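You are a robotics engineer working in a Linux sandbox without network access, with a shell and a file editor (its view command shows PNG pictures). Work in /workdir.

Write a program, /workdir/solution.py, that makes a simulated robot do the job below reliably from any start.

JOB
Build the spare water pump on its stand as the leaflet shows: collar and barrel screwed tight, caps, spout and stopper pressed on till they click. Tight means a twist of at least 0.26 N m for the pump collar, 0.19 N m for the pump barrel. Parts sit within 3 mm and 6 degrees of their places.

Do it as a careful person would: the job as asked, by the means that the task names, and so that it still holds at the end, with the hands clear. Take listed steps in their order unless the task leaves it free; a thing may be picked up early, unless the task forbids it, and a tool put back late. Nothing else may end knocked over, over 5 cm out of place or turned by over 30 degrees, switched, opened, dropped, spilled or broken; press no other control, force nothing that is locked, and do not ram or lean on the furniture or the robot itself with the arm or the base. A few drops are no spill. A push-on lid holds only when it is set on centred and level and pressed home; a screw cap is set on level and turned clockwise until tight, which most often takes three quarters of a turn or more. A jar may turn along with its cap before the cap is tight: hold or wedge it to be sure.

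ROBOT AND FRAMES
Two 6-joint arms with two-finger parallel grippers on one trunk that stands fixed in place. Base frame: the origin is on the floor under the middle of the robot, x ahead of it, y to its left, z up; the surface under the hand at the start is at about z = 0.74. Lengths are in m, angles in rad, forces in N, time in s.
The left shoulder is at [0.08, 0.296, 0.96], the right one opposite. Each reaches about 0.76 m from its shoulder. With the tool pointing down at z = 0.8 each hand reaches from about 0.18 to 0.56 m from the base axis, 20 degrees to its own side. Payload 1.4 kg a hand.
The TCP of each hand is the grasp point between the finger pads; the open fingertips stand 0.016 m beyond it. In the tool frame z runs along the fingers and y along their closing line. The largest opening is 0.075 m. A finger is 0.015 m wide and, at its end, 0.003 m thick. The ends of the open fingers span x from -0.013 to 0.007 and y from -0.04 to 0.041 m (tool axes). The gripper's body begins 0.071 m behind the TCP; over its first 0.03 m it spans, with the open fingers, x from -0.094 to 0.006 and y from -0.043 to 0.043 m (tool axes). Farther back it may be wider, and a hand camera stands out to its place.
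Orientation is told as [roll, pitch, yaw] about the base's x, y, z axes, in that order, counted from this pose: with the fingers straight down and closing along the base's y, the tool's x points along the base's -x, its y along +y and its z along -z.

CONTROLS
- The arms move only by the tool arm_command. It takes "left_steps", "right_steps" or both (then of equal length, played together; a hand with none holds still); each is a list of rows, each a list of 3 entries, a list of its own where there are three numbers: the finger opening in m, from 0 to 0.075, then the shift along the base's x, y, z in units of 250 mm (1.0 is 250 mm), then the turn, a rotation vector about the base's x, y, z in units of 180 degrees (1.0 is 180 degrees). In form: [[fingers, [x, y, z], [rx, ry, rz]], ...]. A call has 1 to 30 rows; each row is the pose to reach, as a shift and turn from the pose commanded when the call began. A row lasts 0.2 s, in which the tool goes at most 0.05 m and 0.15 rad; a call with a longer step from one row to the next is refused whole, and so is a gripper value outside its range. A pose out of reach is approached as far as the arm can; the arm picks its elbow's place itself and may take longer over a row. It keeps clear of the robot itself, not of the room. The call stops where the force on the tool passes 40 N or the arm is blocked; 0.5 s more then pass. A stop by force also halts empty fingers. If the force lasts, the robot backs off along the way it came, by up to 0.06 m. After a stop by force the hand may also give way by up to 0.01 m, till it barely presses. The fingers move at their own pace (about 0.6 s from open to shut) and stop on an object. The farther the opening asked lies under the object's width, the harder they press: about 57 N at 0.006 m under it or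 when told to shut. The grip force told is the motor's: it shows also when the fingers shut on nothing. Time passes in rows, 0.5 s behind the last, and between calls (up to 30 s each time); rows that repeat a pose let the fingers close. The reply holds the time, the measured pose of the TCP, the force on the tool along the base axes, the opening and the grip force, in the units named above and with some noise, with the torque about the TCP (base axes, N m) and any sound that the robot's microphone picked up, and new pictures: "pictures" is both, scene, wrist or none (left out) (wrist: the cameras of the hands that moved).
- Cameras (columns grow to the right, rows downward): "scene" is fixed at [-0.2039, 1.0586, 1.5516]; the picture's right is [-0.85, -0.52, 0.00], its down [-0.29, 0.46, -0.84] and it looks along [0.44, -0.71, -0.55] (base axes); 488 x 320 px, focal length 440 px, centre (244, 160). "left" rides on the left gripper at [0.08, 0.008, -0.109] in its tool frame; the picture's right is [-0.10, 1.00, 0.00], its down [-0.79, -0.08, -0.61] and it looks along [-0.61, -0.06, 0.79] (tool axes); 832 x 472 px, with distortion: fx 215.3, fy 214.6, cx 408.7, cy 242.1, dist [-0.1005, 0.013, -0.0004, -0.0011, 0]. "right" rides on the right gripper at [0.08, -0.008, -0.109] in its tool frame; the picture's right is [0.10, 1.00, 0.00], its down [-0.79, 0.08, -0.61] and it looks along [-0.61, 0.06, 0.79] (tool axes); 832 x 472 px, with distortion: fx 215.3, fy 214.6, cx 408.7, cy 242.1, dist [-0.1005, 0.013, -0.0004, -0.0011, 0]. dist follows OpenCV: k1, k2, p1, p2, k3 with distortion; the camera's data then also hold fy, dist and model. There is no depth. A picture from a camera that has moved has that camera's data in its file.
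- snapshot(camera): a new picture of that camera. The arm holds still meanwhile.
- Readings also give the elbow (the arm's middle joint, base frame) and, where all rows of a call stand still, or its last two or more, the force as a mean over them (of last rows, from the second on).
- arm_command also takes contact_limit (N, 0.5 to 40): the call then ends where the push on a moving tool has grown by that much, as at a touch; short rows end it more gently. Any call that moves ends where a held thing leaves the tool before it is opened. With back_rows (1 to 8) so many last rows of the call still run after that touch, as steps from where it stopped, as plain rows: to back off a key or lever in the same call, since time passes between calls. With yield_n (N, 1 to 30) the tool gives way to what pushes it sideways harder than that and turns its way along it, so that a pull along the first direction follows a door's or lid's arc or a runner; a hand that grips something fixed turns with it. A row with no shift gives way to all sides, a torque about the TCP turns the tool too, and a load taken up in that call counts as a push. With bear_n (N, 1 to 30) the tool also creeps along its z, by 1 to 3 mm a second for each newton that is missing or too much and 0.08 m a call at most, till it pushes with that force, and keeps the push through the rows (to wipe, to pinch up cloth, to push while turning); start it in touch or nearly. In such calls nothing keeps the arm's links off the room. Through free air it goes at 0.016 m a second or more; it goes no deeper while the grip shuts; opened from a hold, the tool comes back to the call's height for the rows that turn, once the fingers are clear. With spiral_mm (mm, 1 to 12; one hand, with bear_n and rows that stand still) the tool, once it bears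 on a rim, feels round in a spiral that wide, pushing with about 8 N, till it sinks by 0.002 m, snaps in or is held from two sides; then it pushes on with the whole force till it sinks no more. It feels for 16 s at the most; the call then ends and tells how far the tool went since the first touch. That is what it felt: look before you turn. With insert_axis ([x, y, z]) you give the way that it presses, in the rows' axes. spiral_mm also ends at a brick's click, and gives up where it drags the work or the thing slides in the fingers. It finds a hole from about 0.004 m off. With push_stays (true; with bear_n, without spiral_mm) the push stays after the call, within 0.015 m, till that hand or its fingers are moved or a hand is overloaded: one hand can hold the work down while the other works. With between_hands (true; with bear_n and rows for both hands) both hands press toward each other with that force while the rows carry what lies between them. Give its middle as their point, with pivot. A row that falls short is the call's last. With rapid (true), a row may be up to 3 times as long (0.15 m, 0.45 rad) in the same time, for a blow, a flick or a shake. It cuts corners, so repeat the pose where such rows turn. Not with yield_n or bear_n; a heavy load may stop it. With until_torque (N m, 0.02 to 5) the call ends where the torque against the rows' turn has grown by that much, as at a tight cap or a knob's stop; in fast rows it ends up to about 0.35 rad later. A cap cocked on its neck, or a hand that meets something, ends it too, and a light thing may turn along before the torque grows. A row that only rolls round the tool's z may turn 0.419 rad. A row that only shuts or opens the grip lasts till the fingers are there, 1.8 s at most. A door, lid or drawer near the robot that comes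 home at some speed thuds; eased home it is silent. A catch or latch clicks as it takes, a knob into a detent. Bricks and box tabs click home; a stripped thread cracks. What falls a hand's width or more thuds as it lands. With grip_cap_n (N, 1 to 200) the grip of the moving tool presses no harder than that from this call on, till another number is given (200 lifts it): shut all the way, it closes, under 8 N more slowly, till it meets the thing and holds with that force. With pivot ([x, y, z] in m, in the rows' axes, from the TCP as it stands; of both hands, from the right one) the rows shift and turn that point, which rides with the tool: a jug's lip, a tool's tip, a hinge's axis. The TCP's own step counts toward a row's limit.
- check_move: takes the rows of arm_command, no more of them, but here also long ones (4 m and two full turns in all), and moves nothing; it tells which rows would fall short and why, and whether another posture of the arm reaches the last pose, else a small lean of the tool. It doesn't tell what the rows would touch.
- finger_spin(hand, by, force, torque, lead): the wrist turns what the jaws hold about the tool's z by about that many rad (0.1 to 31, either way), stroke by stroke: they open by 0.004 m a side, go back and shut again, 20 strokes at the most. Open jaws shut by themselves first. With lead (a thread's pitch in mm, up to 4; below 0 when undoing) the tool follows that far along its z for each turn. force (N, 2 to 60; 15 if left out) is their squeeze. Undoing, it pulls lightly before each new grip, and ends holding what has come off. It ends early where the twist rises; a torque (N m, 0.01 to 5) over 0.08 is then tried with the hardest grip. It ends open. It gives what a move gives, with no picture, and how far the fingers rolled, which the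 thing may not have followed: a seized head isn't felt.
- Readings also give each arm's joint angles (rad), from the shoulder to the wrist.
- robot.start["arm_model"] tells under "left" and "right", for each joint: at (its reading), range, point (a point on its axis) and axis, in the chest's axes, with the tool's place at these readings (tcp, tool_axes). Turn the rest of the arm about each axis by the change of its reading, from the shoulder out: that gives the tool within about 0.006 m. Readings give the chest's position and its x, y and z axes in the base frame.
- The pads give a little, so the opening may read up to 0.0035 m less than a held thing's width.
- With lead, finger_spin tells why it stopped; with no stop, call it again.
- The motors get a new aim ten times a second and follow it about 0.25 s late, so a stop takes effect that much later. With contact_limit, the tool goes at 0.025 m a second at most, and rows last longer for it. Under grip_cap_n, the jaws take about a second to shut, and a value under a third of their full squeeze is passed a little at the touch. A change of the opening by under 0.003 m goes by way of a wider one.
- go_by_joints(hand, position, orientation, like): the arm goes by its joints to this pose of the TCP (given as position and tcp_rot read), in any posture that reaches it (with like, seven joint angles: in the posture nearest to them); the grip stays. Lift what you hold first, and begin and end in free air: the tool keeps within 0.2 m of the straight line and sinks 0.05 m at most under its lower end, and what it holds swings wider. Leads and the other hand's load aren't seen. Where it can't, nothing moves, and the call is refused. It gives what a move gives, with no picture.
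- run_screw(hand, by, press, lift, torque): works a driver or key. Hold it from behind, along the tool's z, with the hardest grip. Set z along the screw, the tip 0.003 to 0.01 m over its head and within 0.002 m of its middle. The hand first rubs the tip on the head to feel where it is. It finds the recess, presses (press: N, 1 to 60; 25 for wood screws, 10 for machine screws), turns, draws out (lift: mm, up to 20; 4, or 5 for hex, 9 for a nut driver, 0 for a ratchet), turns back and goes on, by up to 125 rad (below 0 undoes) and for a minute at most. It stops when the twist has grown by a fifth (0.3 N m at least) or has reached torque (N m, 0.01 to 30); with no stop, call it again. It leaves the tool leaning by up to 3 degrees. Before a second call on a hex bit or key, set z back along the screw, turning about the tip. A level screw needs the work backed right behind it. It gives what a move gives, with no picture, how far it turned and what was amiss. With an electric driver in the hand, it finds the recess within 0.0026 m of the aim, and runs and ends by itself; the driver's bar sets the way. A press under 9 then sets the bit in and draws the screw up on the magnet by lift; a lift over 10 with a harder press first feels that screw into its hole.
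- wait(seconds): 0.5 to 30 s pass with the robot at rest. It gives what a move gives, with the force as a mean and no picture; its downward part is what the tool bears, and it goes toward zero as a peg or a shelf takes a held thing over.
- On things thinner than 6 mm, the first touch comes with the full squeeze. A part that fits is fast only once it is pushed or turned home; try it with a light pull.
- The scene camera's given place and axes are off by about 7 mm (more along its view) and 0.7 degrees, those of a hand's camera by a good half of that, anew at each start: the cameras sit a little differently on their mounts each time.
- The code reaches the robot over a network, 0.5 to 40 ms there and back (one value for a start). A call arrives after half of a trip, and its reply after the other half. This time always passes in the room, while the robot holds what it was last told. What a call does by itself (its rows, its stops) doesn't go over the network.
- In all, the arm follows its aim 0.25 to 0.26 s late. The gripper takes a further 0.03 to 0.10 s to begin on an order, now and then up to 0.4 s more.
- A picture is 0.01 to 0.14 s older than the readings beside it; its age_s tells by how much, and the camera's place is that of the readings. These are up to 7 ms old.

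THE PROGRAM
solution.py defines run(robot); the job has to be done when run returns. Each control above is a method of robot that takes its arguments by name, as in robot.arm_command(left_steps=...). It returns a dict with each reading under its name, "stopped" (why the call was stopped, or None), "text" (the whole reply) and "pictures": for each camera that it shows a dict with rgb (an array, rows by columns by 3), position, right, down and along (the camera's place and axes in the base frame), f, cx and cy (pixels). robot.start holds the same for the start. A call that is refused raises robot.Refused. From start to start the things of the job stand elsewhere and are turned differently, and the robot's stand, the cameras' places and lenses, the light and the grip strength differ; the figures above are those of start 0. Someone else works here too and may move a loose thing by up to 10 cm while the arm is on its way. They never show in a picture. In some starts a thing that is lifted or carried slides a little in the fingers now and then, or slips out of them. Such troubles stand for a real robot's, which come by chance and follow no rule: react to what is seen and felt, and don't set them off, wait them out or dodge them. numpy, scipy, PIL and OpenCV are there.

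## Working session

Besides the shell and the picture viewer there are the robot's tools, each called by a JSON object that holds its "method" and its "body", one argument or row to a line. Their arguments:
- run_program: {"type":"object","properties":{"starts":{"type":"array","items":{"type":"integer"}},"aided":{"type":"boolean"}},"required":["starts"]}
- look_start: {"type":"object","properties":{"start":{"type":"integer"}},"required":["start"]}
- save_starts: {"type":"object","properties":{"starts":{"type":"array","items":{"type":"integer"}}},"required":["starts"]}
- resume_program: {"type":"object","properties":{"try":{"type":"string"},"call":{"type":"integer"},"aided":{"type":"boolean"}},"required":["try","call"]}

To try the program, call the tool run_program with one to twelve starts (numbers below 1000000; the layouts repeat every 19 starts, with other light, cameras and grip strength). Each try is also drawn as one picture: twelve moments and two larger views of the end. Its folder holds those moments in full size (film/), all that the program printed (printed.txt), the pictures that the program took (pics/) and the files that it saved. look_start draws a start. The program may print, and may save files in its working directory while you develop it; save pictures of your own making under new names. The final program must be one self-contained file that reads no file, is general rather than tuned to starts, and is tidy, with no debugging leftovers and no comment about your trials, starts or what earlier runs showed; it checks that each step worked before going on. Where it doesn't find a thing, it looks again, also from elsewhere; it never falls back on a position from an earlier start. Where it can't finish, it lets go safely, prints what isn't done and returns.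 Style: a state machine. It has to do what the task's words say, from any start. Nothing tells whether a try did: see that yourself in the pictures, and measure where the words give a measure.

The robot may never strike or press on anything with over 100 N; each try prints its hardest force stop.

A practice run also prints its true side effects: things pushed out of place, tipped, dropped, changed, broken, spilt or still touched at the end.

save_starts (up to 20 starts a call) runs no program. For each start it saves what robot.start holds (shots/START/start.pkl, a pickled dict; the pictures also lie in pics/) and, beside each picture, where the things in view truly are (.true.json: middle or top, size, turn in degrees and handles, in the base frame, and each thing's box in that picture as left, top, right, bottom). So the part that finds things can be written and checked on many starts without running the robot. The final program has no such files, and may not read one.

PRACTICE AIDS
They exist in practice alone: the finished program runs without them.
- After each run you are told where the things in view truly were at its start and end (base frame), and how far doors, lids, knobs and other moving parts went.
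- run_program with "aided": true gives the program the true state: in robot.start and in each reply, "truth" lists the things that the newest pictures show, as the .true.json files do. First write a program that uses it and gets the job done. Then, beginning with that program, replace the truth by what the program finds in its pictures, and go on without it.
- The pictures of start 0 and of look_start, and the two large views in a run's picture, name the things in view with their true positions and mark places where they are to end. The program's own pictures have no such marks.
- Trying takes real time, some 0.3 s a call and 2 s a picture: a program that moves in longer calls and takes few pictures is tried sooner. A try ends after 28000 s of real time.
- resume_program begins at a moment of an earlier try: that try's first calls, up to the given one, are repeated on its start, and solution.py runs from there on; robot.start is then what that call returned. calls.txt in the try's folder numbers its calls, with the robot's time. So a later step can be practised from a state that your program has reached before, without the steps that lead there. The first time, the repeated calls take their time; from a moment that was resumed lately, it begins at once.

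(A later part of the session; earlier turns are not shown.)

```bash
cd /workdir; cat src/60_plan.py
```

```text
# ---------------------------------------------------------------- keeping clear

def lifted(T, height):
    return shift(z=height) @ T


class Shape:
    """The hand at an opening, and what it holds, as convex pieces in the tool's frame."""

    def __init__(self, gap, held=None):
        blocks = finger_solids(gap) + hand_solids(gap)
        if held:
            blocks.append(Block(carry(held.local, np.vstack([solid.hull for solid in held.solids])) / MM))
        planes = [np.unique(block.planes.round(6), axis=0) for block in blocks]
        self.planes = np.array([np.resize(piece, (max(map(len, planes)), 4)) for piece in planes])
        self.corners = np.vstack([block.hull for block in blocks])

    @staticmethod
    @functools.lru_cache(64)
    def empty(gap):
        return Shape(gap)

    def distances(self, points):
        return (self.planes[..., :3] @ points.T + self.planes[..., 3:]).max(1).min(0)


class Scene:
    """What one arm must keep clear of, as points. Each asks for some room and would like some more.

    The things in `close`, points in the base frame, are worked on and so may be come near."""

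    TIGHT, WIDE, FAR = (0.3 * MM, 3 * MM), (3 * MM, 9 * MM), (12 * MM, 12 * MM)
    LINK, HIGHEST = 0.05, BOARD_TOP + 0.088
    PLATFORM = grid(np.arange(0.165, 0.05, -0.02), np.arange(-0.47, 0.48, 0.01), 0.858).reshape(-1, 3)
    BACK = np.vstack([grid(np.arange(-0.7, 0.7, 0.02), [0.3], z)[:, 0] for z in np.arange(0, 0.18, 0.02)])
    RIM = BOARD[0].skin(3 * MM)[(abs(BOARD[0].skin(3 * MM)[:, :2]) > BOARD_SIZE - MM).any(1)]

    def __init__(self, cell, arm, without=(), close=()):
        self.arm, board, other = arm, cell.board.pose(), cell.other(arm)
        self.to_board = inverse(board)
        clouds = [(points, self.TIGHT) for points in (*close, carry(board, self.RIM))]
        for body in cell.things():
            if body is cell.leaflet:
                clouds.append((carry(body.pose(), body.skin * [1.2, 1, 1]), (7 * MM, 9 * MM)))
            elif body not in without and body is not arm.held:
                clouds.append((carry(body.pose(), body.skin), self.WIDE))
        columns = [each.kinematics.base * [1, 1, 0] + z * UP for each in cell.arms for z in np.arange(0.86, 1.02, 0.03)]
        clouds += [(self.PLATFORM, self.FAR), (carry(board, self.BACK), self.FAR),
                   (carry(other.pose(), hand_skin(round(other.gap, 2))), self.FAR),
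                   (np.vstack([columns, other.kinematics.links(other.joints(), 1)]), (self.LINK + 0.01, 0.015))]
        self.points = np.vstack([points for points, _ in clouds])
        self.asked, self.liked = np.vstack([np.tile(room, (len(points), 1)) for points, room in clouds]).T
        self.tree = cKDTree(self.points)

    def room(self, tool, shape, joints, enough=1.0):
        """The clearance of the arm: 0 is the least that will do and 1 is ample."""
        local, reach = carry(inverse(tool), self.points), self.asked + enough * self.liked
        near = (np.maximum(shape.corners.min(0) - local, local - shape.corners.max(0)).max(1) < reach).nonzero()[0]
        corners = carry(self.to_board @ tool, shape.corners)
        floor = np.where((abs(corners[:, :2]) < BOARD_SIZE).all(1), 0, TABLE - BOARD_TOP)
        gaps, nearest = self.tree.query(self.arm.kinematics.links(joints, 2), distance_upper_bound=0.16)
        nearest = nearest[gaps < 1]
        return min(((shape.distances(local[near]) - self.asked[near]) / self.liked[near]).min(initial=enough),
                   ((gaps[gaps < 1] - self.LINK - self.asked[nearest]) / self.liked[nearest]).min(initial=enough),
                   ((corners[:, 2] - floor).min() - self.TIGHT[0]) / self.TIGHT[1])


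class Transit:
    """A way through free air, in straight stretches of the joints, above all that may stand on the bench."""

    def __init__(self, cell, arm):
        self.arm, self.scene = arm, Scene(cell, arm)
        self.shape = Shape(min(max(arm.gap, arm.opening), Arm.OPEN), arm.held)

    def probe(self, joints):
        """Where the hand is at these joint angles, its clearance, and its height over loose parts."""
        tool = self.arm.error.correct(self.arm.kinematics.forward(joints))[0]
        lowest = carry(tool, self.shape.corners)[:, 2].min()
        return tool, np.array([self.scene.room(tool, self.shape, joints, 5), (lowest - Scene.HIGHEST) / 0.012])

    def length(self, a, b):
        tools = [self.arm.kinematics.forward(q) for q in np.linspace(a, b, 4)]
        return sum(self.apart(*pair) for pair in zip(tools, tools[1:]))

    @staticmethod
    def apart(A, B):
        return np.linalg.norm(A[:3, 3] - B[:3, 3]) + 0.08 * np.linalg.norm(A[:3, :3] - B[:3, :3])

    def stretch(self, a, b, ends, care):
        """Joint angles along a stretch, closer together near things; None if it comes too near."""
        length, done, path = self.length(a, b) + 1e-6, 0, []
        while True:
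            tool, room = self.probe(a + (b - a) * done)
            wanted = np.min([spare - 0.25 + care * self.apart(tool, end) * np.array([25, 40]) for end, spare in ends], 0)
            if (room < np.minimum(wanted, [1.5 * care, 1])).any():
                return None
            path.append(a + (b - a) * done)
            if done == 1:
                return path[1:]
            done = min(1, done + np.interp(room[0], (0, 5), (0.007, 0.04)) / length)

    def stops(self, joints, tool):
        """Postures that lead away from an end: raised, leant back, drawn in, and moved aside."""
        home = self.arm.home
        return ([self.arm.joints_for(lifted(tool, height)) for height in (0.04, 0.09)]
                + [joints - [0, lean, 0, 0, 0, 0] for lean in (0.12, 0.3)]
                + [np.r_[joints[0], home[1:5], joints[5]], np.r_[joints[0], (joints + home)[1:5] / 2, joints[5]]]
                + [self.arm.joints_for(shift(*aside, 0.02) @ tool) for aside in 0.04 * np.vstack([np.eye(2), -np.eye(2)])])

    def path(self, goal, cares=(1, 0.4, 0.1)):
        """The shortest chain of clear stretches, tried with less and less care; None if there is none."""
        nodes = [self.arm.joints(), self.arm.joints_for(goal)]
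        ends = [self.probe(joints) for joints in nodes]
        nodes += [stop for joints, (tool, _) in zip(nodes, ends) for stop in self.stops(joints, tool)
                  if self.arm.kinematics.room(stop) > 0.03] + [self.arm.home]
        for care in cares:
            queue, paths = [(0, 0, 0, 0)], {}
            while queue and 1 not in paths:
                _, cost, node, parent = heapq.heappop(queue)
                stretch = None if node in paths else self.stretch(nodes[parent], nodes[node], ends, care) if node else []
                if stretch is not None:
                    paths[node] = paths.get(parent, []) + stretch
                    for onward in set(range(len(nodes))) - set(paths):
                        total = cost + self.length(nodes[node], nodes[onward]) + 0.03
                        heapq.heappush(queue, (total + self.length(nodes[onward], nodes[1]), total, onward, node))
            if 1 in paths:
                return paths[1]
        return None

    def go(self, path):
        aims = [self.arm.ahead(self.arm.kinematics.forward(joints)) for joints in path]
        self.arm.go(aims + aims[-1:])


# ---------------------------------------------------------------- planning

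SPINS = [pose(turn(k * 15 * DEG * UP)) for k in range(24)]
Hold = namedtuple("Hold", "cost tool")


@functools.lru_cache(None)
def holds(part):
    """Ways to hold a part: poses of the tool in its frame. For a round part one direction stands for all."""
    step, found = STEPS[part.name], []
    points = [step.grip * UP] + [SPOUT_BEND] * (part.name == "spout")
    for point, pitch in itertools.product(points, (0, 12, 24, 36, 44, 52, 65, 80, -15, -50, -65)):
        for spin in SPINS[:1] if part.round else SPINS:
            tool = pose(t=point) @ spin @ pose(hand_axes(0, -pitch * DEG)) @ shift(z=-PAD - 2.5 * MM * (abs(pitch) > 45))
            skins = [carry(inverse(lifted(tool, height)), part.skin) for height in (0, 0.01, 0.02, 0.03)]
            if (Shape.empty(step.width).distances(skins[0]).min() > -0.2 * MM
                    and Shape.empty(step.width + 0.012).distances(np.vstack(skins)).min() > 2.5 * MM):
                found.append(Hold(abs(pitch - 5) / 50 + 0.3 * (pitch < 0) + 0.5 * (point is SPOUT_BEND), tool))
    return found


class Stance(namedtuple("Stance", "cost arm hold site spin opening")):
    """How an arm takes or leaves a part at a site."""

    def target(self):
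        return self.site.pose() @ self.spin

    def tool(self):
        return self.target() @ (inverse(self.arm.held.local) if self.arm.held else self.hold)

    def gate(self):
        """Where the move through free air ends."""
        return pose(t=self.site.way) @ self.tool()


def cost(option):
    return option.cost


def strain(kinematics, joints):
    """The cost of a posture: infinite if it's out of reach, small with a straight wrist."""
    room = kinematics.room(joints)
    return np.inf if room < 0.03 else (1 - ramp(room, 0.03, 0.3)) ** 2 + 0.2 * (joints[4] - np.pi / 2) ** 2 + 0.05 * joints[5] ** 2


class Site:
    """A place where a part is taken or left, in any of some spins, which have their prices.

    `pose` tells where it is as now believed; the hand comes and goes along `way`."""

    OPENINGS = ((0.018, 0), (0.012, 0.15), (0.008, 0.4), (0.005, 1.0))

    def __init__(self, cell, part, pose, way, prices=None, close=None, seat=False):
        self.part, self.pose, self.way, self.seat, self.rated = part, pose, way, seat, {}
        self.prices = np.zeros(len(SPINS) if part.round else 1) if prices is None else prices
        without = [part] + (cell.pump() if close else [])
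        self.scenes = {arm: Scene(cell, arm, without, close or ()) for arm in cell.arms}

    def rate(self, arm, tool):
        """The cost of having the tool there, and the opening to come with."""
        tools = [tool, lifted(tool, self.way[2] / 2), pose(t=self.way) @ tool]
        if arm.kinematics.room(arm.kinematics.joints(tool)) < -0.15:
            return np.inf, 0
        joints = np.linspace(arm.joints_for(tools[0]), arm.joints_for(tools[2]), 3)
        posture, options = max(strain(arm.kinematics, q) for q in joints[::2]), [(np.inf, 0)]
        for extra, price in self.OPENINGS:
            opening, room = min(Arm.OPEN, STEPS[self.part.name].width + extra), 1
            if posture + price >= min(options)[0]:
                break
            for T, q in zip(tools, joints):
                room = min(room, self.scenes[arm].room(T, Shape.empty(opening), q)) if room > 0 else room
            options.append((posture + price + 2 * (1 - room) ** 2 if room > 0 else np.inf, opening))
        return min(options)

    def rating(self, arm, tool):
        key = arm, np.rint(tool * 1e4).astype(int).tobytes()
        if key not in self.rated:
            self.rated[key] = self.rate(arm, tool)
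        return self.rated[key]

    def stance(self, arm, hold):
        place, best = self.pose(), Stance(np.inf, arm, hold, self, None, 0)
        for spin, price in zip(SPINS, self.prices):
            if price < best.cost:
                rating, opening = self.rating(arm, place @ spin @ hold)
                best = min(best, Stance(price + rating, arm, hold, self, spin, opening), key=cost)
        return best


Leg = namedtuple("Leg", "cost start end")
Stroke = namedtuple("Stroke", "cost stance sweep")


class Planner:
    """Chooses arms, holds, places to put things down, and places to look from."""

    RELAY, NEAR = 2.5, 0.405
    SPOTS = grid(np.arange(-0.39, 0.4, 0.015), np.arange(-0.3, 0.14, 0.015)).reshape(-1, 3)

    def __init__(self, cell):
        self.cell = cell

    def reaches(self, points):
        """How far points of the board are from each arm's base."""
        points = carry(self.cell.board.pose(), points)
        return np.stack([np.linalg.norm((points - arm.kinematics.base)[..., :2], axis=-1) for arm in self.cell.arms])

    def pump_skin(self, without):
        return [carry(part.pose(), part.skin) for part in self.cell.pump() if part is not without]

    def source(self, part):
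        top = carry(part.pose(), part.skin)[:, 2].max() - carry(part.pose(), STEPS[part.name].grip * UP)[2]
        if part.parent is self.cell.stand:
            top = max(top, STEPS[part.name].mouth - part.local[2, 3] - 0.01)
        return Site(self.cell, part, part.pose, (top + 0.028) * UP,
                    close=self.pump_skin(part) if part.parent is self.cell.stand else None)

    def seat(self, part, stand=None, collar=None, prices=None):
        """The part's place on the pump; given poses of the stand and the collar, on the pump as it will be."""
        cell, step = self.cell, STEPS[part.name]
        close, place = self.pump_skin(part), lambda: lifted(cell.seat(part), step.early)
        if stand is not None:
            future = stand @ collar
            close = [carry(lifted(future, STEPS[name].seat), cell.parts[name].skin) for name in ("collar", "barrel", "push cap")]
            place = lambda: lifted(future @ SOCKETS[part.name], step.seat - SOCKETS[part.name][2, 3])
        way = (step.mouth - step.seat - step.early + 0.022) * UP
        if part.name in SOCKETS:
            way = way + 0.012 * place()[:3, :3] @ unit(SOCKETS[part.name][:3, 3] * [1, 1, 0])
        return Site(cell, part, place, way, prices, close, seat=True)

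    def spin_prices(self, stand):
        """What it will cost to fit the spout and the stopper, for each spin of the collar."""
        spout, stopper = (self.cell.parts[name] for name in SOCKETS)
        starts = self.starts(spout) if spout.known else self.anyhow(spout)
        costs = np.repeat([self.direct(starts, [self.seat(spout, stand, spin)]).cost
                           + self.direct(self.anyhow(stopper), [self.seat(stopper, stand, spin)]).cost
                           for spin in SPINS[::2]], 2).clip(0, 20)
        costs = np.array([np.roll(costs, k) for k in (0, 1, -1)])
        return (costs.max(0) + costs.mean(0)) / 2

    def anyhow(self, part):
        return [Stance(hold.cost, arm, hold.tool, None, None, 0) for arm in self.cell.arms for hold in holds(part)]

    def starts(self, part, site=None):
        """The ways to take the part where it is, or at a site; if it's held, the way that it is held."""
        held = [Stance(0, arm, inverse(part.local), None, None, 0) for arm in self.cell.arms if arm.held is part]
        if held and not site:
            return held
        site = site or self.source(part)
        stances = [(site.stance(way.arm, way.hold), way.cost) for way in self.anyhow(part)]
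        return [stance._replace(cost=stance.cost + price) for stance, price in stances if stance.cost < np.inf]

    @staticmethod
    def direct(starts, sites):
        """The cheapest way from any of the starts to any of the sites, without letting go."""
        best = Leg(np.inf, None, None)
        for start in sorted(starts, key=cost):
            for site in sites if start.cost < best.cost else ():
                end = site.stance(start.arm, start.hold)
                best = min(best, Leg(start.cost + end.cost, start, end), key=cost)
        return best

    def spots(self, part, avoid=None, count=5):
        """Free places to stand a part on, well within reach of the arms and outside a polygon."""
        cell, size = self.cell, np.linalg.norm(part.skin[:, :2], axis=1).max()
        taken = np.vstack([carry(body.local, body.skin) for body in cell.loose() + [cell.holders] if body is not part])
        free = cKDTree(taken[:, :2]).query(self.SPOTS[:, :2])[0] - size
        floors = cell.floor(self.SPOTS[:, None] + (part.radius + 0.01) * Finder.RING)
        near, far = np.sort(self.reaches(self.SPOTS), axis=0)
        costs = 20 * np.maximum(far - 0.46, 0) + 3 * (1 - ramp(free, 0.012, 0.07)) ** 2 + 10 * np.maximum(0.3 - near, 0)
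        costs[(free < 0.012) | (np.ptp(floors, axis=1) > 0) | (near > 0.5)
              | (carry(cell.board.pose(), self.SPOTS)[:, 0] < 0.235)] = np.inf
        if avoid is not None:
            costs[outside(avoid, self.SPOTS) < size + 0.03] = np.inf
        places = []
        while len(places) < count and costs.min() < np.inf:
            places.append(pose(t=self.SPOTS[costs.argmin()] + floors[costs.argmin(), 0] * UP))
            costs[np.linalg.norm(self.SPOTS - places[-1][:3, 3], axis=1) < 0.07] = np.inf
        return places

    def spot(self, part, place, prices=None):
        return Site(self.cell, part, lambda: self.cell.board.pose() @ place, 0.035 * UP, prices)

    def route(self, part, prices=None):
        """The first leg of the part's way to its seat: straight there, or to where it is taken anew."""
        starts, seat = self.starts(part), self.seat(part, prices=prices)
        best = self.direct(starts, [seat])
        if best.cost < 2 * self.RELAY or part.name == "spout" or not starts:
            return best
        for place in self.spots(part):
            for spin in SPINS[:1] if part.round else SPINS[:12:3]:
                site = self.spot(part, place @ spin)
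                leg = self.direct(starts, [site])
                if leg.cost + self.RELAY < best.cost:
                    onward = self.direct(self.starts(part, site), [seat])
                    best = min(best, leg._replace(cost=leg.cost + self.RELAY + onward.cost), key=cost)
        return best

    def aside(self, part, avoid=None):
        """A leg that takes the part to any free place."""
        prices = np.zeros(len(SPINS))
        return self.direct(self.starts(part), [self.spot(part, place, prices) for place in self.spots(part, avoid, 8)])

    def workable(self):
        """Whether an arm can screw on the stand where it is, and reach both sockets."""
        stand = self.cell.stand
        return self.reaches(stand.local[:3, 3]).min() < self.NEAR + 0.025 and self.spin_prices(stand.pose()).min() < 8

    def lane(self, place):
        """The polygon that the stand's plate sweeps on its way to a place."""
        corners = self.cell.stand.solids[1].hull
        return ConvexHull(np.vstack([carry(T, corners) for T in (self.cell.stand.local, place)])[:, :2]).equations

    def berths(self):
        """Places for the stand within good reach, best first, with the parts that are in the way."""
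        cell, stand, options = self.cell, self.cell.stand, []
        near, far = np.sort(self.reaches(self.SPOTS), axis=0)
        skins = {body: carry(body.local, body.skin[::5]) for body in cell.loose() + [cell.holders] if body is not stand}
        for point, reach in zip(self.SPOTS[(near < self.NEAR) & (near > 0.31)], far[(near < self.NEAR) & (near > 0.31)]):
            place = pose(stand.local[:3, :3], point)
            lane = self.lane(place)
            blockers = [body for body, skin in skins.items() if outside(lane, skin).min() < 0.012
                        or np.linalg.norm((skin - point)[:, :2], axis=1).min() < 0.075]
            if ((abs(carry(place, stand.solids[1].hull)[:, :2]) < BOARD_SIZE - 5 * MM).all()
                    and not {cell.holders, cell.parts["spout"]} & set(blockers)):
                options.append((len(blockers) + 5 * np.linalg.norm(point - stand.local[:3, 3]) + 6 * reach, place, blockers))
        return [option[1:] for option in sorted(options, key=lambda option: option[0])]

    def shove(self, place):
        """A leg that slides the stand to a place without turning it."""
        stand = self.cell.stand
        return self.direct(self.starts(stand), [self.spot(stand, place)])

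    @staticmethod
    def rise(part):
        """How far the open hand must rise before it turns back around a screwed part."""
        return 0.0 * UP if part.round else 0.034 * UP

    def stroke(self, part):
        """Where to grip a part from above so that it can be turned clockwise as far as possible."""
        def level():
            return self.cell.stand.pose() @ pose(turn(heading(part.local[:, 0]) * UP), part.local[:3, 3])

        site, turning = (Site(self.cell, part, level, way, close=self.pump_skin(part)) for way in (0.034 * UP, self.rise(part)))
        options = []
        for arm, hold, spin in itertools.product(self.cell.arms, holds(part), SPINS if part.round else SPINS[:1]):
            rating, opening = site.rating(arm, level() @ spin @ hold.tool) if hold.tool[2, 2] < -0.999 else (np.inf, 0)
            steps = 0
            while steps < 12 and rating < np.inf > turning.rating(arm, level() @ spin @ SPINS[-steps - 1] @ hold.tool)[0]:
                steps += 1
            if steps > 2:
                options.append(Stroke(rating - steps + 20 * np.linalg.norm(arm.pose()[:3, 3] - part.place()),
                                      Stance(0, arm, hold.tool, site, spin, opening), steps * 15 * DEG))
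        if not options:
            raise Setback(f"no arm can turn the {part.name}")
        return min(options, key=cost)

    def lookouts(self, arm, point, avoid):
        """Poses from which an arm sees a point well, across the other camera's line of sight; the best come first."""
        cell, other = self.cell, self.cell.other(arm)
        across, options = heading(other.camera.place() - point), []
        for bearing, distance, height, aside in itertools.product(
                np.arange(24) * 15 * DEG, (0.22, 0.27, 0.33), np.array([15, 28, 45]) * DEG, (0, -0.65, 0.65)):
            axes = hand_axes(bearing + np.pi + aside, height - 70 * DEG)
            eye = point + distance * turn(bearing * UP) @ [np.cos(height), 0, np.sin(height)]
            tool = pose(axes, eye - axes @ arm.mount[:3, 3])
            joints = arm.kinematics.joints(tool)
            price = (strain(arm.kinematics, joints) + 0.6 * abs(joints - arm.home)[0] + 12 * distance + height
                     + 2.2 * np.cos(bearing - across) ** 2 + 0.3 * abs(aside))
            options += [Hold(price, tool)] if price < np.inf else []
        scene, shape, found = Scene(cell, arm, close=avoid), Shape.empty(Arm.NARROW), []
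        around = point + 0.012 * np.vstack([np.eye(3), -np.eye(3)])
        blockers = [body for body in cell.things() + [other.fingers, other.hand] if body is not other.held]
        for price, tool in sorted(options, key=cost):
            joints, eye = arm.joints_for(tool), carry(tool, arm.mount[:3, 3])
            if (arm.kinematics.room(joints) > 0.05 and carry(tool, shape.corners)[:, 2].min() > Scene.HIGHEST + 0.02
                    and scene.room(tool, shape, joints, 2.5) >= 2.5):
                found.append(Hold(price + 6 * hidden(eye, around + 0.03 * unit(eye - point), blockers).mean(), tool))
            if len(found) > 8 and sorted(found, key=cost)[8].cost < price:
                break
        return [option.tool for option in sorted(found, key=cost)]


def outside(polygon, points):
    """How far points lie outside a convex polygon, seen from above."""
    return (points[:, :2] @ polygon[:, :2].T + polygon[:, 2]).max(1)
```

```bash
cd /workdir; cat src/70_job.py
```

```text
# ---------------------------------------------------------------- the job

class Job:
    """The state machine. Each state is a method that returns the next state, or None at the end.

    survey -> plan -> (arrange -> slide) -> pick -> deliver -> set_down or fit -> (screw) -> check -> plan ... finish
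    A setback in any state leads through recover back to plan; too many of them lead to give_up."""

    # Arm, place, yaw and pitch of the views that together cover the bench.
    SURVEY = ((1, (0.32, -0.28, 0.95), 0, 0), (1, (0.40, -0.28, 0.96), 0, -0.5), (0, (0.38, 0.10, 0.97), -0.3, -0.5),
              (0, (0.40, 0.40, 0.96), 0.1, -0.5), (0, (0.32, 0.42, 0.95), 0, 0), (1, (0.38, -0.02, 0.97), 0.3, -0.5))
    TIGHT, PATIENCE = 0.3, 14

    def __init__(self, robot):
        self.cell = Cell(robot)
        self.planner, self.todo, self.tries = Planner(self.cell), list(self.cell.parts.values()), Counter()
        self.errand = self.leg = self.prices = self.turner = None
        self.slid = self.resisted = False

    def run(self):
        state = self.survey
        while state:
            try:
                state = state()
            except (Setback, self.cell.robot.Refused) as trouble:
                print(f"Setback: {trouble}.")
                state = self.recover if self.patient() else self.give_up

    def patient(self):
        """Count an attempt at the present step; tells whether another is allowed."""
        self.tries[len(self.todo)] += 1
        return self.tries[len(self.todo)] <= self.PATIENCE

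    # ---- states

    def survey(self):
        cell, start = self.cell, self.cell.robot.start
        cell.board.put(None, board_guess([arm.view(start) for arm in cell.arms], [cell.hands()] * 2), doubt(40, 1, 0.05, 5))
        cell.take_stock([(arm, cell.readings, start) for arm in cell.arms] + self.tour(0))
        return self.plan

    def search(self):
        """Look over the bench again, each time from other places."""
        self.tries["search"] += 1
        for arm in self.cell.arms:
            self.park(arm)
        self.cell.take_stock(self.tour(self.tries["search"]))
        if not (self.todo[0].known and self.cell.stand.known):
            self.tries[len(self.todo)] += 3
            raise Setback(f"the {(self.todo[0] if self.cell.stand.known else self.cell.stand).name} wasn't found")
        return self.plan

    def plan(self):
        cell = self.cell
        if not self.todo:
            return self.finish
        part = self.todo[0]
        if any(arm.held for arm in cell.arms):
            return self.deliver
        if not (part.known and cell.stand.known) or not self.tries["search"] and len(cell.things()) < len(STEPS) + 2:
            return self.search
        if not self.patient():
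            return self.give_up
        for arm in cell.arms:
            self.park(arm)
        if part is cell.stand:
            return self.arrange
        if part.parent is cell.stand and STEPS[part.name].joint == "screwed" and self.seated(part, 0.008):
            return self.screw
        prices = self.planner.spin_prices(cell.stand.pose()) if part.name == "collar" else None
        self.errand = lambda: self.planner.route(part, prices)
        return self.pick

    def arrange(self):
        """Leave the stand where it is if the arms can work on it; otherwise clear a lane and slide it nearer."""
        planner = self.planner
        for place, blockers in [] if self.slid or planner.workable() else planner.berths()[:30]:
            self.leg = planner.shove(place)
            if self.leg.cost < np.inf and not blockers:
                return self.slide
            if self.leg.cost < np.inf:
                self.errand = functools.partial(planner.aside, blockers[0], planner.lane(place))
                if self.errand().cost < np.inf:
                    return self.pick
        self.todo.pop(0)
        return self.plan

    def slide(self):
        """Take most of the stand's weight, and slide it over the board."""
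        arm, end = self.leg.start.arm, self.leg.end
        self.take(self.leg.start)
        arm.move(0.016 * UP)
        arm.go(arm.line(arm.aim, lifted(arm.aim_for(end.tool()), 0.016), 0.006))
        arm.straight(lifted(arm.pose(), end.tool()[2, 3] - arm.pose()[2, 3]))
        self.slid = True
        self.let_go(end, self.cell.board, doubt(3, 0.3, 0.1, 3))
        self.cell.see(arm, [self.cell.stand])
        return self.plan

    def pick(self):
        start = self.errand().start
        if start is None:
            raise Setback("no way was found to move the next part")
        self.take(start)
        start.arm.move(start.site.way)
        self.cell.inspect(start.arm)
        return self.deliver

    def deliver(self):
        """Choose the way on for the part as it really sits in the fingers."""
        self.leg = self.errand()
        if self.leg.cost == np.inf:
            self.leg = self.planner.aside(self.holder().held)
        if self.leg.cost == np.inf:
            raise Setback(f"there is no place for the {self.holder().held.name}")
        return self.fit if self.leg.end.site.seat else self.set_down

    def set_down(self):
        end = self.leg.end
        arm, part = end.arm, end.site.part
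        self.park(self.cell.other(arm))
        self.travel(arm, end.gate())
        self.cell.inspect(arm)
        arm.settle(lifted(end.tool(), 0.006), tries=1)
        arm.glide(lifted(end.tool(), -0.004))
        self.let_go(end, self.cell.board, doubt(1.5, 0.3, 0.1, 3))
        self.cell.see(arm, [part])
        return self.plan

    def fit(self):
        """Line the part up over its seat with both cameras, lower it, and press it if it's one that clicks."""
        cell, end = self.cell, self.leg.end
        arm, part, step = end.arm, end.site.part, STEPS[end.site.part.name]
        mouth, clicks = step.mouth - step.seat - step.early, cell.clicks
        self.park(cell.other(arm))
        self.travel(arm, end.gate())
        cell.inspect(arm, self.hosts(part))
        self.watch(cell.other(arm), carry(end.target(), mouth * UP), end)
        for _ in range(3):
            self.line_up(end, mouth + 0.003)
            if self.lower(end, clicks) and (step.joint != "pressed" or self.press(end, clicks)):
                break
            arm.relax()
            arm.glide(lifted(end.tool(), mouth + 0.008))
            cell.inspect(arm, self.hosts(part))
        else:
            raise Setback(f"the {part.name} doesn't go in")
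        drop = step.early if step.joint == "laid" else 0
        self.let_go(end, cell.stand, doubt(1.5, 2.5, 1.5, 2), drop)
        self.turner, self.resisted = None, False
        return self.check

    def screw(self):
        """One clockwise stroke. The part is tight when it resists, and after a fresh grip resists harder at once."""
        cell, part = self.cell, self.todo[0]
        self.tries[part] += 1
        if self.tries[part] > 40:
            return self.give_up
        _, stance, sweep = self.planner.stroke(part)
        arm = stance.arm
        if arm is self.turner:
            back = heading((stance.tool() @ inverse(arm.pose()))[:, 0])
            arm.move(self.planner.rise(part))
            arm.go(self.circle(arm, lifted(stance.tool(), self.planner.rise(part)[2]),
                               np.linspace(-((back + 0.8) % (2 * np.pi) - 0.8), 0, 26)))
            cell.find_spin(arm, part)
        else:
            self.come_over(stance, cell.find_spin)
        self.turner = None
        self.close_on(stance)
        before, pace = arm.pose(), 3 * DEG if self.resisted else 6 * DEG
        aims = self.circle(arm, lifted(before, -0.01), -np.arange(pace, min(sweep, 29.5 * pace), pace))
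        aims[0][:3, :3] = turn(-pace * UP) @ arm.aim[:3, :3]
        stop = arm.call(aims, until_torque=self.TIGHT + 0.15 * self.resisted)
        turned = (1 - heading((arm.pose() @ inverse(before))[:, 0])) % (2 * np.pi) - 1
        part.local = lifted(part.local, -PITCH * turned / (2 * np.pi)) @ pose(turn(-turned * UP))
        cell.belief.loosen(part, doubt(0.3, 0.7, 0.3, 3))
        arm.relax()
        arm.release(stance.opening)
        resisted, self.resisted, self.turner = self.resisted, "torque" in (stop or ""), arm
        if stop and not self.resisted:
            raise Setback(f"the {arm.side} arm was stopped: {stop}")
        if resisted and self.resisted and turned < 20 * DEG:
            arm.move(0.035 * UP)
            self.turner = None
            return functools.partial(self.check, tight=True)
        return self.screw

    def check(self, tight=False):
        """See that the part sits where it belongs; if not, it is planned for again."""
        cell, part = self.cell, self.todo[0]
        step, shown = STEPS[part.name], []
        for arm in cell.arms:
            if np.linalg.norm(arm.camera.place() - part.place()) < 0.42:
                shown.append(cell.see(arm, self.hosts(part) + [part]).get(part))
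        scores = [score for score in shown if score is not None]
        if scores and max(scores) < part.least:
            cell.lose(part)
            raise Setback(f"the {part.name} isn't on the pump")
        if step.joint == "screwed" and not tight:
            return self.screw if self.seated(part, 0.009) else self.plan
        if not self.seated(part, 0.0025):
            raise Setback(f"the {part.name} doesn't sit right")
        seat = inverse(cell.stand.pose()) @ cell.seat(part)
        part.put(cell.stand, pose(turn(heading(part.local[:, 0]) * UP), (seat + part.local)[:3, 3] / 2),
                 doubt(0.3, 0.4, 0.3, 1))
        print(f"The {part.name} is in place.")
        self.todo.pop(0)
        return self.plan

    def recover(self):
        """Stop pressing and back away upward."""
        self.turner = None
        for arm in self.cell.arms:
            if arm.held is self.cell.stand:
                self.cell.lose(arm.held)
            if np.abs(arm.joints() - arm.home).max() > 0.15:
                arm.opening = arm.opening if arm.held else max(arm.opening, arm.gap + MM)
                arm.relax()
                if not arm.held:
                    arm.release(arm.gap + 0.014)
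                arm.move(0.035 * UP)
        return self.plan

    def give_up(self):
        """Put down what is held, clear the hands, and tell what is left to do."""
        steps = [functools.partial(self.park, arm) for arm in self.cell.arms]
        for step in [self.put_away, self.put_away] + steps:
            try:
                step()
            except (Setback, self.cell.robot.Refused) as trouble:
                print(f"Setback: {trouble}.")
        print("Not done: " + (", ".join(part.name for part in self.todo) or "clearing the hands") + ".")

    def finish(self):
        for arm in self.cell.arms:
            self.park(arm)
        print("The pump is built.")

    # ---- moves that the states share

    def holder(self):
        return next((arm for arm in self.cell.arms if arm.held), None)

    def hosts(self, part):
        """The parts by which the seat is found in a picture."""
        return list(dict.fromkeys([self.cell.stand, self.cell.parts[STEPS[part.name].host]]))

    def seated(self, part, over):
        """Whether a part is believed to be centred and level on its seat, and not more than so much over it."""
        offset = inverse(self.cell.seat(part)) @ part.pose()
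        return np.hypot(*offset[:2, 3]) < 2.5 * MM and -2.5 * MM < offset[2, 3] < over and tilt(offset) < 5 * DEG

    def travel(self, arm, goal):
        transit = Transit(self.cell, arm)
        path = transit.path(goal)
        if not path:
            raise Setback(f"the {arm.side} arm has no clear way")
        transit.go(path)

    def park(self, arm):
        if np.abs(arm.joints() - arm.home).max() > 0.15:
            self.travel(arm, arm.error.correct(arm.kinematics.forward(arm.home))[0])

    def tour(self, round_):
        """Pictures of the whole bench; later rounds are taken from a little aside."""
        shots, aside = [], min(round_, 1) * 0.035 * turn(2.4 * round_ * UP)[:, 0]
        for index, place, yaw, pitch in self.SURVEY:
            arm = self.cell.arms[index]
            arm.opening = Arm.OPEN
            self.travel(arm, pose(hand_axes(yaw, pitch), place + aside * [0.5, 1.5, 0]))
            shots.append((arm, self.cell.readings, self.cell.robot.snapshot(camera=arm.side)))
        return shots

    def come_over(self, stance, look):
        """Bring the hand over a part and see exactly where it is."""
        cell, arm, part = self.cell, stance.arm, stance.site.part
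        self.park(cell.other(arm))
        arm.opening, expected = stance.opening, part.local
        self.travel(arm, stance.gate())
        for _ in range(2):
            before = inverse(arm.pose()) @ stance.tool()
            look(arm, part)
            if not (part.known and cell.stand.known) or np.linalg.norm((part.local - expected)[:3, 3]) > 0.012:
                raise Setback(f"the {part.name} has moved")
            change = np.linalg.norm((inverse(arm.pose()) @ stance.tool() - before)[:3, 3])
            arm.settle(stance.gate(), tries=1)
            if change < 0.003:
                break

    def close_on(self, stance):
        arm, step = stance.arm, STEPS[stance.site.part.name]
        arm.settle(stance.tool(), 1.2 * MM)
        arm.grip(0, grip_cap_n=30 if step.joint == "laid" else 50)
        if not -4.5 * MM < arm.gap - step.width < 2 * MM:
            raise Setback(f"the fingers didn't close on the {step.name}")

    def take(self, stance):
        self.come_over(stance, lambda arm, part: self.cell.see(arm, [part]))
        self.close_on(stance)
        stance.arm.hold(stance.site.part, carry(stance.spin @ stance.hold, PAD * UP))

    def let_go(self, stance, parent, sigma, drop=0):
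        """Leave the held part standing at the stance's site, and draw the hand back."""
        arm, part = stance.arm, stance.arm.held
        arm.relax()
        now, target = (inverse(parent.pose()) @ T for T in (part.pose(), stance.target()))
        part.put(parent, pose(turn(heading(now[:, 0]) * UP), (*now[:2, 3], target[2, 3] - drop)), sigma)
        arm.held = None
        arm.release(stance.opening)
        arm.move(min(stance.site.way[2], 0.045) * UP)

    def put_away(self):
        if self.holder():
            self.leg = self.planner.aside(self.holder().held)
            if self.leg.end:
                self.set_down()

    def watch(self, arm, point, stance):
        """Send an arm to look at a point from where it isn't in the way of the other's work."""
        skin = hand_skin(round(stance.opening, 2))
        lookouts = self.planner.lookouts(arm, point, [carry(lifted(stance.tool(), height), skin) for height in (0, 0.04)])
        arm.opening = Arm.NARROW
        transit = Transit(self.cell, arm)
        transit.go(next(filter(None, (transit.path(goal, (1,)) for goal in lookouts[:12:2])), []))

    def line_up(self, stance, height):
        """Bring the held part to rest over its seat, until new pictures show no offset."""
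        cell, arm, part = self.cell, stance.arm, stance.arm.held
        for attempt in range(4):
            for eye in (cell.other(arm), arm)[:1 + bool(attempt)]:
                cell.see(eye, self.hosts(part) + [part])
            if not cell.stand.known:
                raise Setback("the stand has moved")
            offset = (inverse(stance.target()) @ part.pose())[:3, 3] - height * UP
            if np.hypot(*offset[:2]) > 0.25 * MM or abs(offset[2]) > 2 * MM:
                arm.settle(lifted(stance.tool(), height), 0.3 * MM, 3 if attempt else 2)
            if attempt and np.hypot(*offset[:2]) < 1.2 * MM:
                return

    def lower(self, stance, clicks):
        """Let the part down in short stages; where it stands on an edge, rock it about. Tells if it got down."""
        arm, part = stance.arm, stance.arm.held
        enough, rocked = 3.5 * MM if STEPS[part.name].joint == "pressed" else 1.2 * MM, 0

        def height():
            return (inverse(stance.target()) @ part.pose())[2, 3]

        while height() > enough and self.cell.clicks == clicks:
            before = height()
            if rocked:
                arm.rock(lifted(stance.tool(), before - 0.005), rocked * 1.2 * MM)
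            else:
                arm.glide(lifted(stance.tool(), max(before - 0.009, -0.004)))
            rocked = 0 if height() < before - 1.5 * MM else rocked + 1
            if rocked > 3:
                return height() < enough + MM
        return True

    def press(self, stance, clicks):
        """Push harder and harder until the part clicks."""
        arm = stance.arm
        force = arm.force[2]
        for depth in np.arange(0.008, 0.05, 0.005):
            if self.cell.clicks > clicks or arm.force[2] - force > 28:
                break
            arm.glide(lifted(stance.tool(), -depth), 0.4, 5)
        return self.cell.clicks > clicks

    def circle(self, arm, tool, angles):
        """Aims that turn a pose of the tool about the pump's axis."""
        stand = self.cell.stand.pose()
        return [arm.aim_for(about(stand[:3, 3], angle * stand[:3, 2]) @ tool) for angle in angles]


def run(robot):
    Job(robot).run()
```

```bash
cd /workdir; cat dev/trace_.py dev/dry.py dev/rl.py dev/ed.py dev/build.sh dev/dev_solution.py dev/t30.py dev/par.sh; ls runs/030_start0 | head -30; grep -n "PRINT\|STATE" runs/030_start0/tap.txt | head -120
```

```text
from lab import *
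import traceback,resource
G=Job.__init__.__globals__
def pitch(h): return round(float(np.degrees(np.arcsin(np.clip(-h[2,0],-1,1)))))
def mm(v): return '('+','.join('%.1f'%(x*1000) for x in v)+')'
class Tap2:
    def __init__(s,robot): s.r=robot; s.start=robot.start; s.Refused=robot.Refused; s.n=0; s.f=open('tap.txt','w'); s.truth={}; s.log=[]; s.pic=0; s.k=open('replies.pkl','wb')
    def __getattr__(s,name):
        def f(**kw):
            o=getattr(s.r,name)(**kw); s.n+=1
            for t in o.get('truth',[]) or []: s.truth[NAMES.get(t['name'],t['name'])]=t
            pickle.dump((name,kw,{k:(v if k!='pictures' else {c:{a:(cv2.imencode('.png',b)[1] if a=='rgb' else b) for a,b in p.items()} for c,p in (v or {}).items()}) for k,v in o.items()}),s.k); s.k.flush()
            k=' '.join('%s=%s'%(a[:5],len(b) if a.endswith('steps') else b) for a,b in kw.items())
            side='right' if 'right_steps' in kw or kw.get('hand')=='right' else 'left'
            keep=[l for l in o['text'].split('\n') if l and not l.startswith(('left_','right_','chest','time_s')) and 'joints allow' not in l and 'taken' not in l]
            s.f.write('%d %s %s | %s\n'%(s.n,k,' '.join(str(o.get(side+x)).replace(' ','') for x in('_position','_contact_force','_wrist_torque','_finger_gap')) if side+'_position' in o else '',' / '.join(keep)[:300])); s.f.flush()
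            return o
        return f
    def mark(s,*a): s.f.write('## '+' '.join(map(str,a))+'\n'); s.f.flush()
def traced(robot,quiet=True):
    tap=Tap2(robot); job=Job(tap); cell=job.cell; brief=[]
    def wrapd(obj,name,f,after=None):
        g=getattr(obj,name)
        def h(*a,**k):
            if f: f(*a,**k)
            r=g(*a,**k)
            if after: after(r,*a,**k)
            return r
        setattr(obj,name,h)
    for st in 'survey search arrange slide pick set_down fit screw check recover give_up finish'.split():
        wrapd(job,st,lambda st=st,**k: tap.mark('STATE',st,job.todo[0].name if job.todo else ''))
    def took(st): s='%s:%s%d'%(st.site.part.name[:5],st.arm.side[0].upper(),pitch(st.hold)); brief.append(s); tap.mark('take',s,'open %.0f cost %.1f'%(1000*(st.opening-STEPS[st.site.part.name].width),st.cost))
    wrapd(job,'take',took)
    def rel(p):
        if p.name=='stand' or not cell.stand.known: return ''
        D=inverse(cell.seat(p))@p.pose(); s=''
        if np.hypot(*D[:2,3])<0.03: s=' seat%s t%.1f'%(mm(cell.seat(p)[:3,:3]@D[:3,3]),tilt(D)/DEG)
        if p.parent in [a.tool for a in cell.arms]: s+=' inhand%s p%.1f'%(mm(carry(p.local,STEPS[p.name].grip*UP)),np.degrees(np.arcsin(-p.local[0,2])))
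        return s
    def seen(r,arm,focus=(),view=None):
        tap.mark('see',arm.side[0],' '.join('%s %.2f'%(b.name[:5],x) for b,x in r.items()),rel(focus[-1]) if focus else '')
    wrapd(cell,'see',None,seen)
    for a in cell.arms:
        for nm in('glide','rock'): wrapd(a,nm,None,lambda r,*x,a=a,nm=nm,**k: tap.mark(nm,rel(a.held)) if a.held else None)
        wrapd(a,'settle',None,lambda r,g,*x,a=a,**k: tap.mark('settle',mm((a.pose()-g)[:3,3]),'lag',mm(a.lag[:3])))
    wrapd(job,'line_up',lambda *a: brief.append('u'))
    for a in cell.arms: wrapd(a,'rock',lambda *x: brief.append('r'))
    wrapd(job,'screw',lambda: brief.append('s')); wrapd(job,'slide',lambda: brief.append('SLIDE')); wrapd(job,'search',lambda: brief.append('SEARCH'))
    def pr(*a):
        s=' '.join(map(str,a)); tap.mark('PRINT',s)
        if 'in place' not in s: brief.append('<%d %s>'%(tap.n,s[:110]))
    G['print']=pr
    try: job.run()
    except Exception: brief.append(traceback.format_exc()[-600:])
    del G['print']
    out=''
    for b in brief: out+=b if len(b)==1 else ' '+b+(' ' if b[0]!='<' else '')
    print(out.replace('  ',' '),'calls',tap.n,'cpu %.0f mem %d'%(time.process_time(),resource.getrusage(0).ru_maxrss/1000))
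from t30 import *
class Sim:
    class Refused(Exception): pass
    def __init__(s,start): s.start=start; s.n=0; s.rows=0; s.pics=0; s.turned=Counter()
    def arm_command(s,**kw):
        side='left' if 'left_steps' in kw else 'right'; rows=kw[side+'_steps']; cell=s.job.cell; arm=cell.arms[side=='right']; s.n+=1; s.rows+=len(rows)
        assert 1<=len(rows)<=30
        prev=arm.aim; text=''; stopped=None
        for f,t,r in rows:
            T=pose(turn(np.array(r)*np.pi)@arm.aim[:3,:3],arm.aim[:3,3]+np.array(t)*0.25)
            assert np.linalg.norm((T-prev)[:3,3])<0.05 and np.linalg.norm(rotvec(T[:3,:3]@prev[:3,:3].T))<0.15
            if arm.kinematics.room(arm.kinematics.joints(T))<-0.03: text='out of reach'; print('   OOR',arm.kinematics.joints(T)); T=prev; break
            if 'until_torque' in kw:
                p=s.job.todo[0]
                if s.turned[p]>4*np.pi: stopped='torque'; T=prev; break
                s.turned[p]+=np.linalg.norm(rotvec(T[:3,:3]@prev[:3,:3].T))
            prev=T
        if arm.held:
            p=arm.held; st=STEPS[p.name]
            if p is not cell.stand:
                true=arm.error.correct(T)[0]@arm.tool.local@p.local; D=inverse(cell.seat(p))@true
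                if np.hypot(*D[:2,3])<0.005 and D[2,3]<st.early:
                    T=lifted(T,st.early-D[2,3]); text+='snap' if st.joint=='pressed' else ''
        R=T[:3,:3]@np.diag([-1.,1,-1]); rpy=[np.arctan2(R[2,1],R[2,2]),-np.arcsin(R[2,0]),np.arctan2(R[1,0],R[0,0])]
        gap=f if f>0 else STEPS[s.target.name].width-0.001
        return {**cell.readings,side+'_position':T[:3,3],side+'_tcp_rot':rpy,side+'_finger_gap':gap,'text':text,'stopped':stopped}
def dry(n):
    cell=quick(n,Sim); R=cell.robot
    for a in cell.arms:
        T=a.read; Q=T[:3,:3]@np.diag([-1.,1,-1]); cell.readings[a.side+'_position']=T[:3,3]; cell.readings[a.side+'_tcp_rot']=[np.arctan2(Q[2,1],Q[2,2]),-np.arcsin(Q[2,0]),np.arctan2(Q[1,0],Q[0,0])]
    cell.belief.spread*=0; cell.belief.spread+=np.eye(len(cell.belief.spread))*1e-12
    job=Job.__new__(Job); Cell_=Cell; globals_=Job.__init__.__globals__; globals_['Cell']=lambda r:cell; job.__init__(R); globals_['Cell']=Cell_; R.job=job
    def see(arm,focus=(),view=None): R.pics+=1; return {b:0.8 for b in focus}
    cell.see=cell.inspect=see; cell.find_spin=lambda a,p:see(a,[p]); job.survey=job.plan; job.PATIENCE=5; log=[]
    co=job.close_on
    def close_on(st): R.target=st.site.part; co(st)
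    job.close_on=close_on
    def wrapd(name,f):
        g=getattr(job,name)
        def h(*a,**k): f(*a,**k); return g(*a,**k)
        setattr(job,name,h)
    wrapd('take',lambda st:log.append('%s:%s%d/%d(%.1f)'%(st.site.part.name[:5],st.arm.side[0].upper(),pitch(st.hold),(st.opening-STEPS[st.site.part.name].width)*1000+.5,st.cost)))
    wrapd('set_down',lambda:log.append('v'))
    wrapd('fit',lambda:log.append('>%.1f'%job.leg.end.cost))
    wrapd('slide',lambda:log.append('SLIDE%.0f'%(1000*np.linalg.norm(job.leg.end.target()[:3,3]-cell.stand.place()))))
    lo=job.planner.lookouts
    def lookout(arm,p,av):
        return lo(arm,p,av)
    wa=job.watch
    def watch(arm,p,st): wa(arm,p,st); d=arm.camera.place()-p; log.append('o%d/%d'%(100*np.linalg.norm(d),abs(wrap(heading(d)-heading(st.arm.camera.place()-p)))/DEG))
    job.watch=watch
    globals_['print']=lambda *a: None if 'in place' in str(a[0]) else log.append(' '.join(map(str,a)))
    t=time.time(); job.run(); del globals_['print']
    print(n,' '.join(log),'| strokes',[job.tries[cell.parts[k]] for k in('collar','barrel')],'calls',R.n,'rows',R.rows,'pics',R.pics,'t %.0f'%(time.time()-t),flush=True)
if __name__=='__main__':
    for n in map(int,sys.argv[1:]): dry(n)
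from lab import *
def replies(path):
    f=open(glob.glob(f'/workdir/runs/{path}/replies.pkl')[0],'rb'); out=[None]
    while True:
        try: out.append(pickle.load(f))
        except EOFError: return out
def tr(o,*names): return {NAMES[t['name']]:(t['centre'][:2],t['foot_top_z'][0],t['yaw'],t.get('tilt')) for t in o.get('truth',[]) if NAMES.get(t['name']) in names}
def unpack(o):
    o=dict(o); o['pictures']={c:{a:(cv2.imdecode(b,1) if a=='rgb' else b) for a,b in p.items()} for c,p in (o.get('pictures') or {}).items()}; return o
import glob
def sub(p,a,b,n=1):
    p=glob.glob(f'/workdir/src/{p}*.py')[0]; s=open(p).read(); assert s.count(a)>=1,(p,a); assert n!=1 or s.count(a)==1,('ambiguous',p,a); open(p,'w').write(s.replace(a,b))
def between(p,a,b,new):
    p=glob.glob(f'/workdir/src/{p}*.py')[0]; s=open(p).read(); i=s.index(a); j=s.index(b,i) if b else len(s); open(p,'w').write(s[:i]+new+s[j:])
#!/bin/bash
cd /workdir; cat src/*.py > solution.py; python -c "import ast;ast.parse(open('solution.py').read())"; wc -l solution.py
import sys; sys.path.insert(0,'/workdir/dev')
from trace_ import traced
def run(robot): traced(robot)
from lab import *
def quick(n,robot=None):
    st=pickle.load(open(f'/workdir/ck/stock{n}.pkl','rb'))
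    cell=Cell(robot(st['start']) if robot else Fake(st['start'])); cell.board.local=st['board']; cell.leaflet.local=st['leaflet']; cell.leaflet.known=cell.holders.known=True
    for k,T in st['parts'].items(): cell.parts[k].local=T; cell.parts[k].known=True
    for a,v in zip(cell.arms,st['err']):
        a.error.values=v; a.moved_to(a.kinematics.forward(a.home)); a.aim=a.read
    return cell
def pitch(h): return round(float(np.degrees(np.arcsin(np.clip(-h[2,0],-1,1)))))
def desc(leg): return 'NONE' if leg.cost==np.inf else '%s%d%s %.1f'%(leg.start.arm.side[0].upper(),pitch(leg.start.hold),'' if leg.end.site.seat else '>',leg.cost)
if __name__=='__main__':
  for n in map(int,sys.argv[1:]):
    cell=quick(n); P=Planner(cell); t=time.time()
    if n==0: print({k:(len(holds(p)),sorted({pitch(h.tool) for h in holds(p)})) for k,p in cell.parts.items()}, time.time()-t)
    t=time.time(); pr=P.spin_prices(cell.stand.pose())
    print(n,P.reaches(cell.stand.local[:3,3]).round(2),pr[::2].round(1),'t %.1f'%(time.time()-t),flush=True)
#!/bin/bash
s=$1; shift
python $s 0 1 2 3 4 5 6 7 8 9 > /tmp/a.txt 2>&1 &
python $s 10 11 12 13 14 15 16 17 18 > /tmp/b.txt 2>&1
wait; cat /tmp/a.txt /tmp/b.txt
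calls.txt
film
film.png
pics
printed.txt
replies.pkl
solution.py
tap.txt
1:## STATE survey stand
16:## STATE arrange stand
17:## STATE pick seal
31:## STATE fit seal
54:## STATE check seal
59:## PRINT The seal is in place.
62:## STATE pick collar
76:## STATE fit collar
99:## STATE check collar
104:## STATE screw collar
117:## STATE screw collar
128:## STATE screw collar
141:## STATE screw collar
154:## STATE screw collar
166:## STATE screw collar
179:## STATE check collar
182:## PRINT The collar is in place.
184:## STATE pick tube
197:## STATE fit tube
234:## STATE check tube
239:## PRINT The tube is in place.
242:## STATE pick pin
256:## STATE fit pin
282:## STATE check pin
287:## PRINT The pin is in place.
290:## STATE pick valve cap
304:## STATE fit valve cap
339:## STATE check valve cap
344:## PRINT The valve cap is in place.
347:## STATE pick spring
360:## STATE fit spring
399:## STATE check spring
404:## PRINT The spring is in place.
407:## STATE pick bellows
420:## STATE fit bellows
457:## STATE check bellows
462:## PRINT The bellows is in place.
465:## STATE pick plunger
479:## STATE fit plunger
504:## STATE check plunger
509:## PRINT The plunger is in place.
512:## STATE pick barrel
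526:## STATE fit barrel
565:## STATE check barrel
570:## STATE screw barrel
584:## STATE screw barrel
594:## STATE screw barrel
604:## STATE screw barrel
616:## STATE screw barrel
627:## STATE screw barrel
638:## STATE check barrel
641:## PRINT The barrel is in place.
643:## STATE pick push cap
657:## STATE fit push cap
684:## STATE check push cap
689:## PRINT The push cap is in place.
692:## STATE pick spout
705:## STATE fit spout
730:## STATE check spout
735:## PRINT The spout is in place.
738:## STATE pick stopper
752:## STATE fit stopper
760:## PRINT Setback: the left arm was stopped: out of reach.
761:## STATE recover stopper
767:## STATE set_down stopper
782:## STATE pick stopper
786:## PRINT The stopper was not at its place; found it again.
789:## PRINT Setback: the left arm was stopped: stopped in row 10 (left hand): the arm was blocked (forearm on something outside); the commanded pose is now the measured one.
790:## STATE recover stopper
796:## STATE pick stopper
797:## PRINT Setback: no way was found to move the next part.
798:## STATE recover stopper
799:## STATE pick stopper
800:## PRINT Setback: no way was found to move the next part.
801:## STATE recover stopper
802:## STATE pick stopper
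803:## PRINT Setback: no way was found to move the next part.
804:## STATE recover stopper
805:## STATE pick stopper
806:## PRINT Setback: no way was found to move the next part.
807:## STATE recover stopper
808:## STATE pick stopper
809:## PRINT Setback: no way was found to move the next part.
810:## STATE recover stopper
811:## STATE give_up stopper
812:## PRINT Not done: stopper.
```

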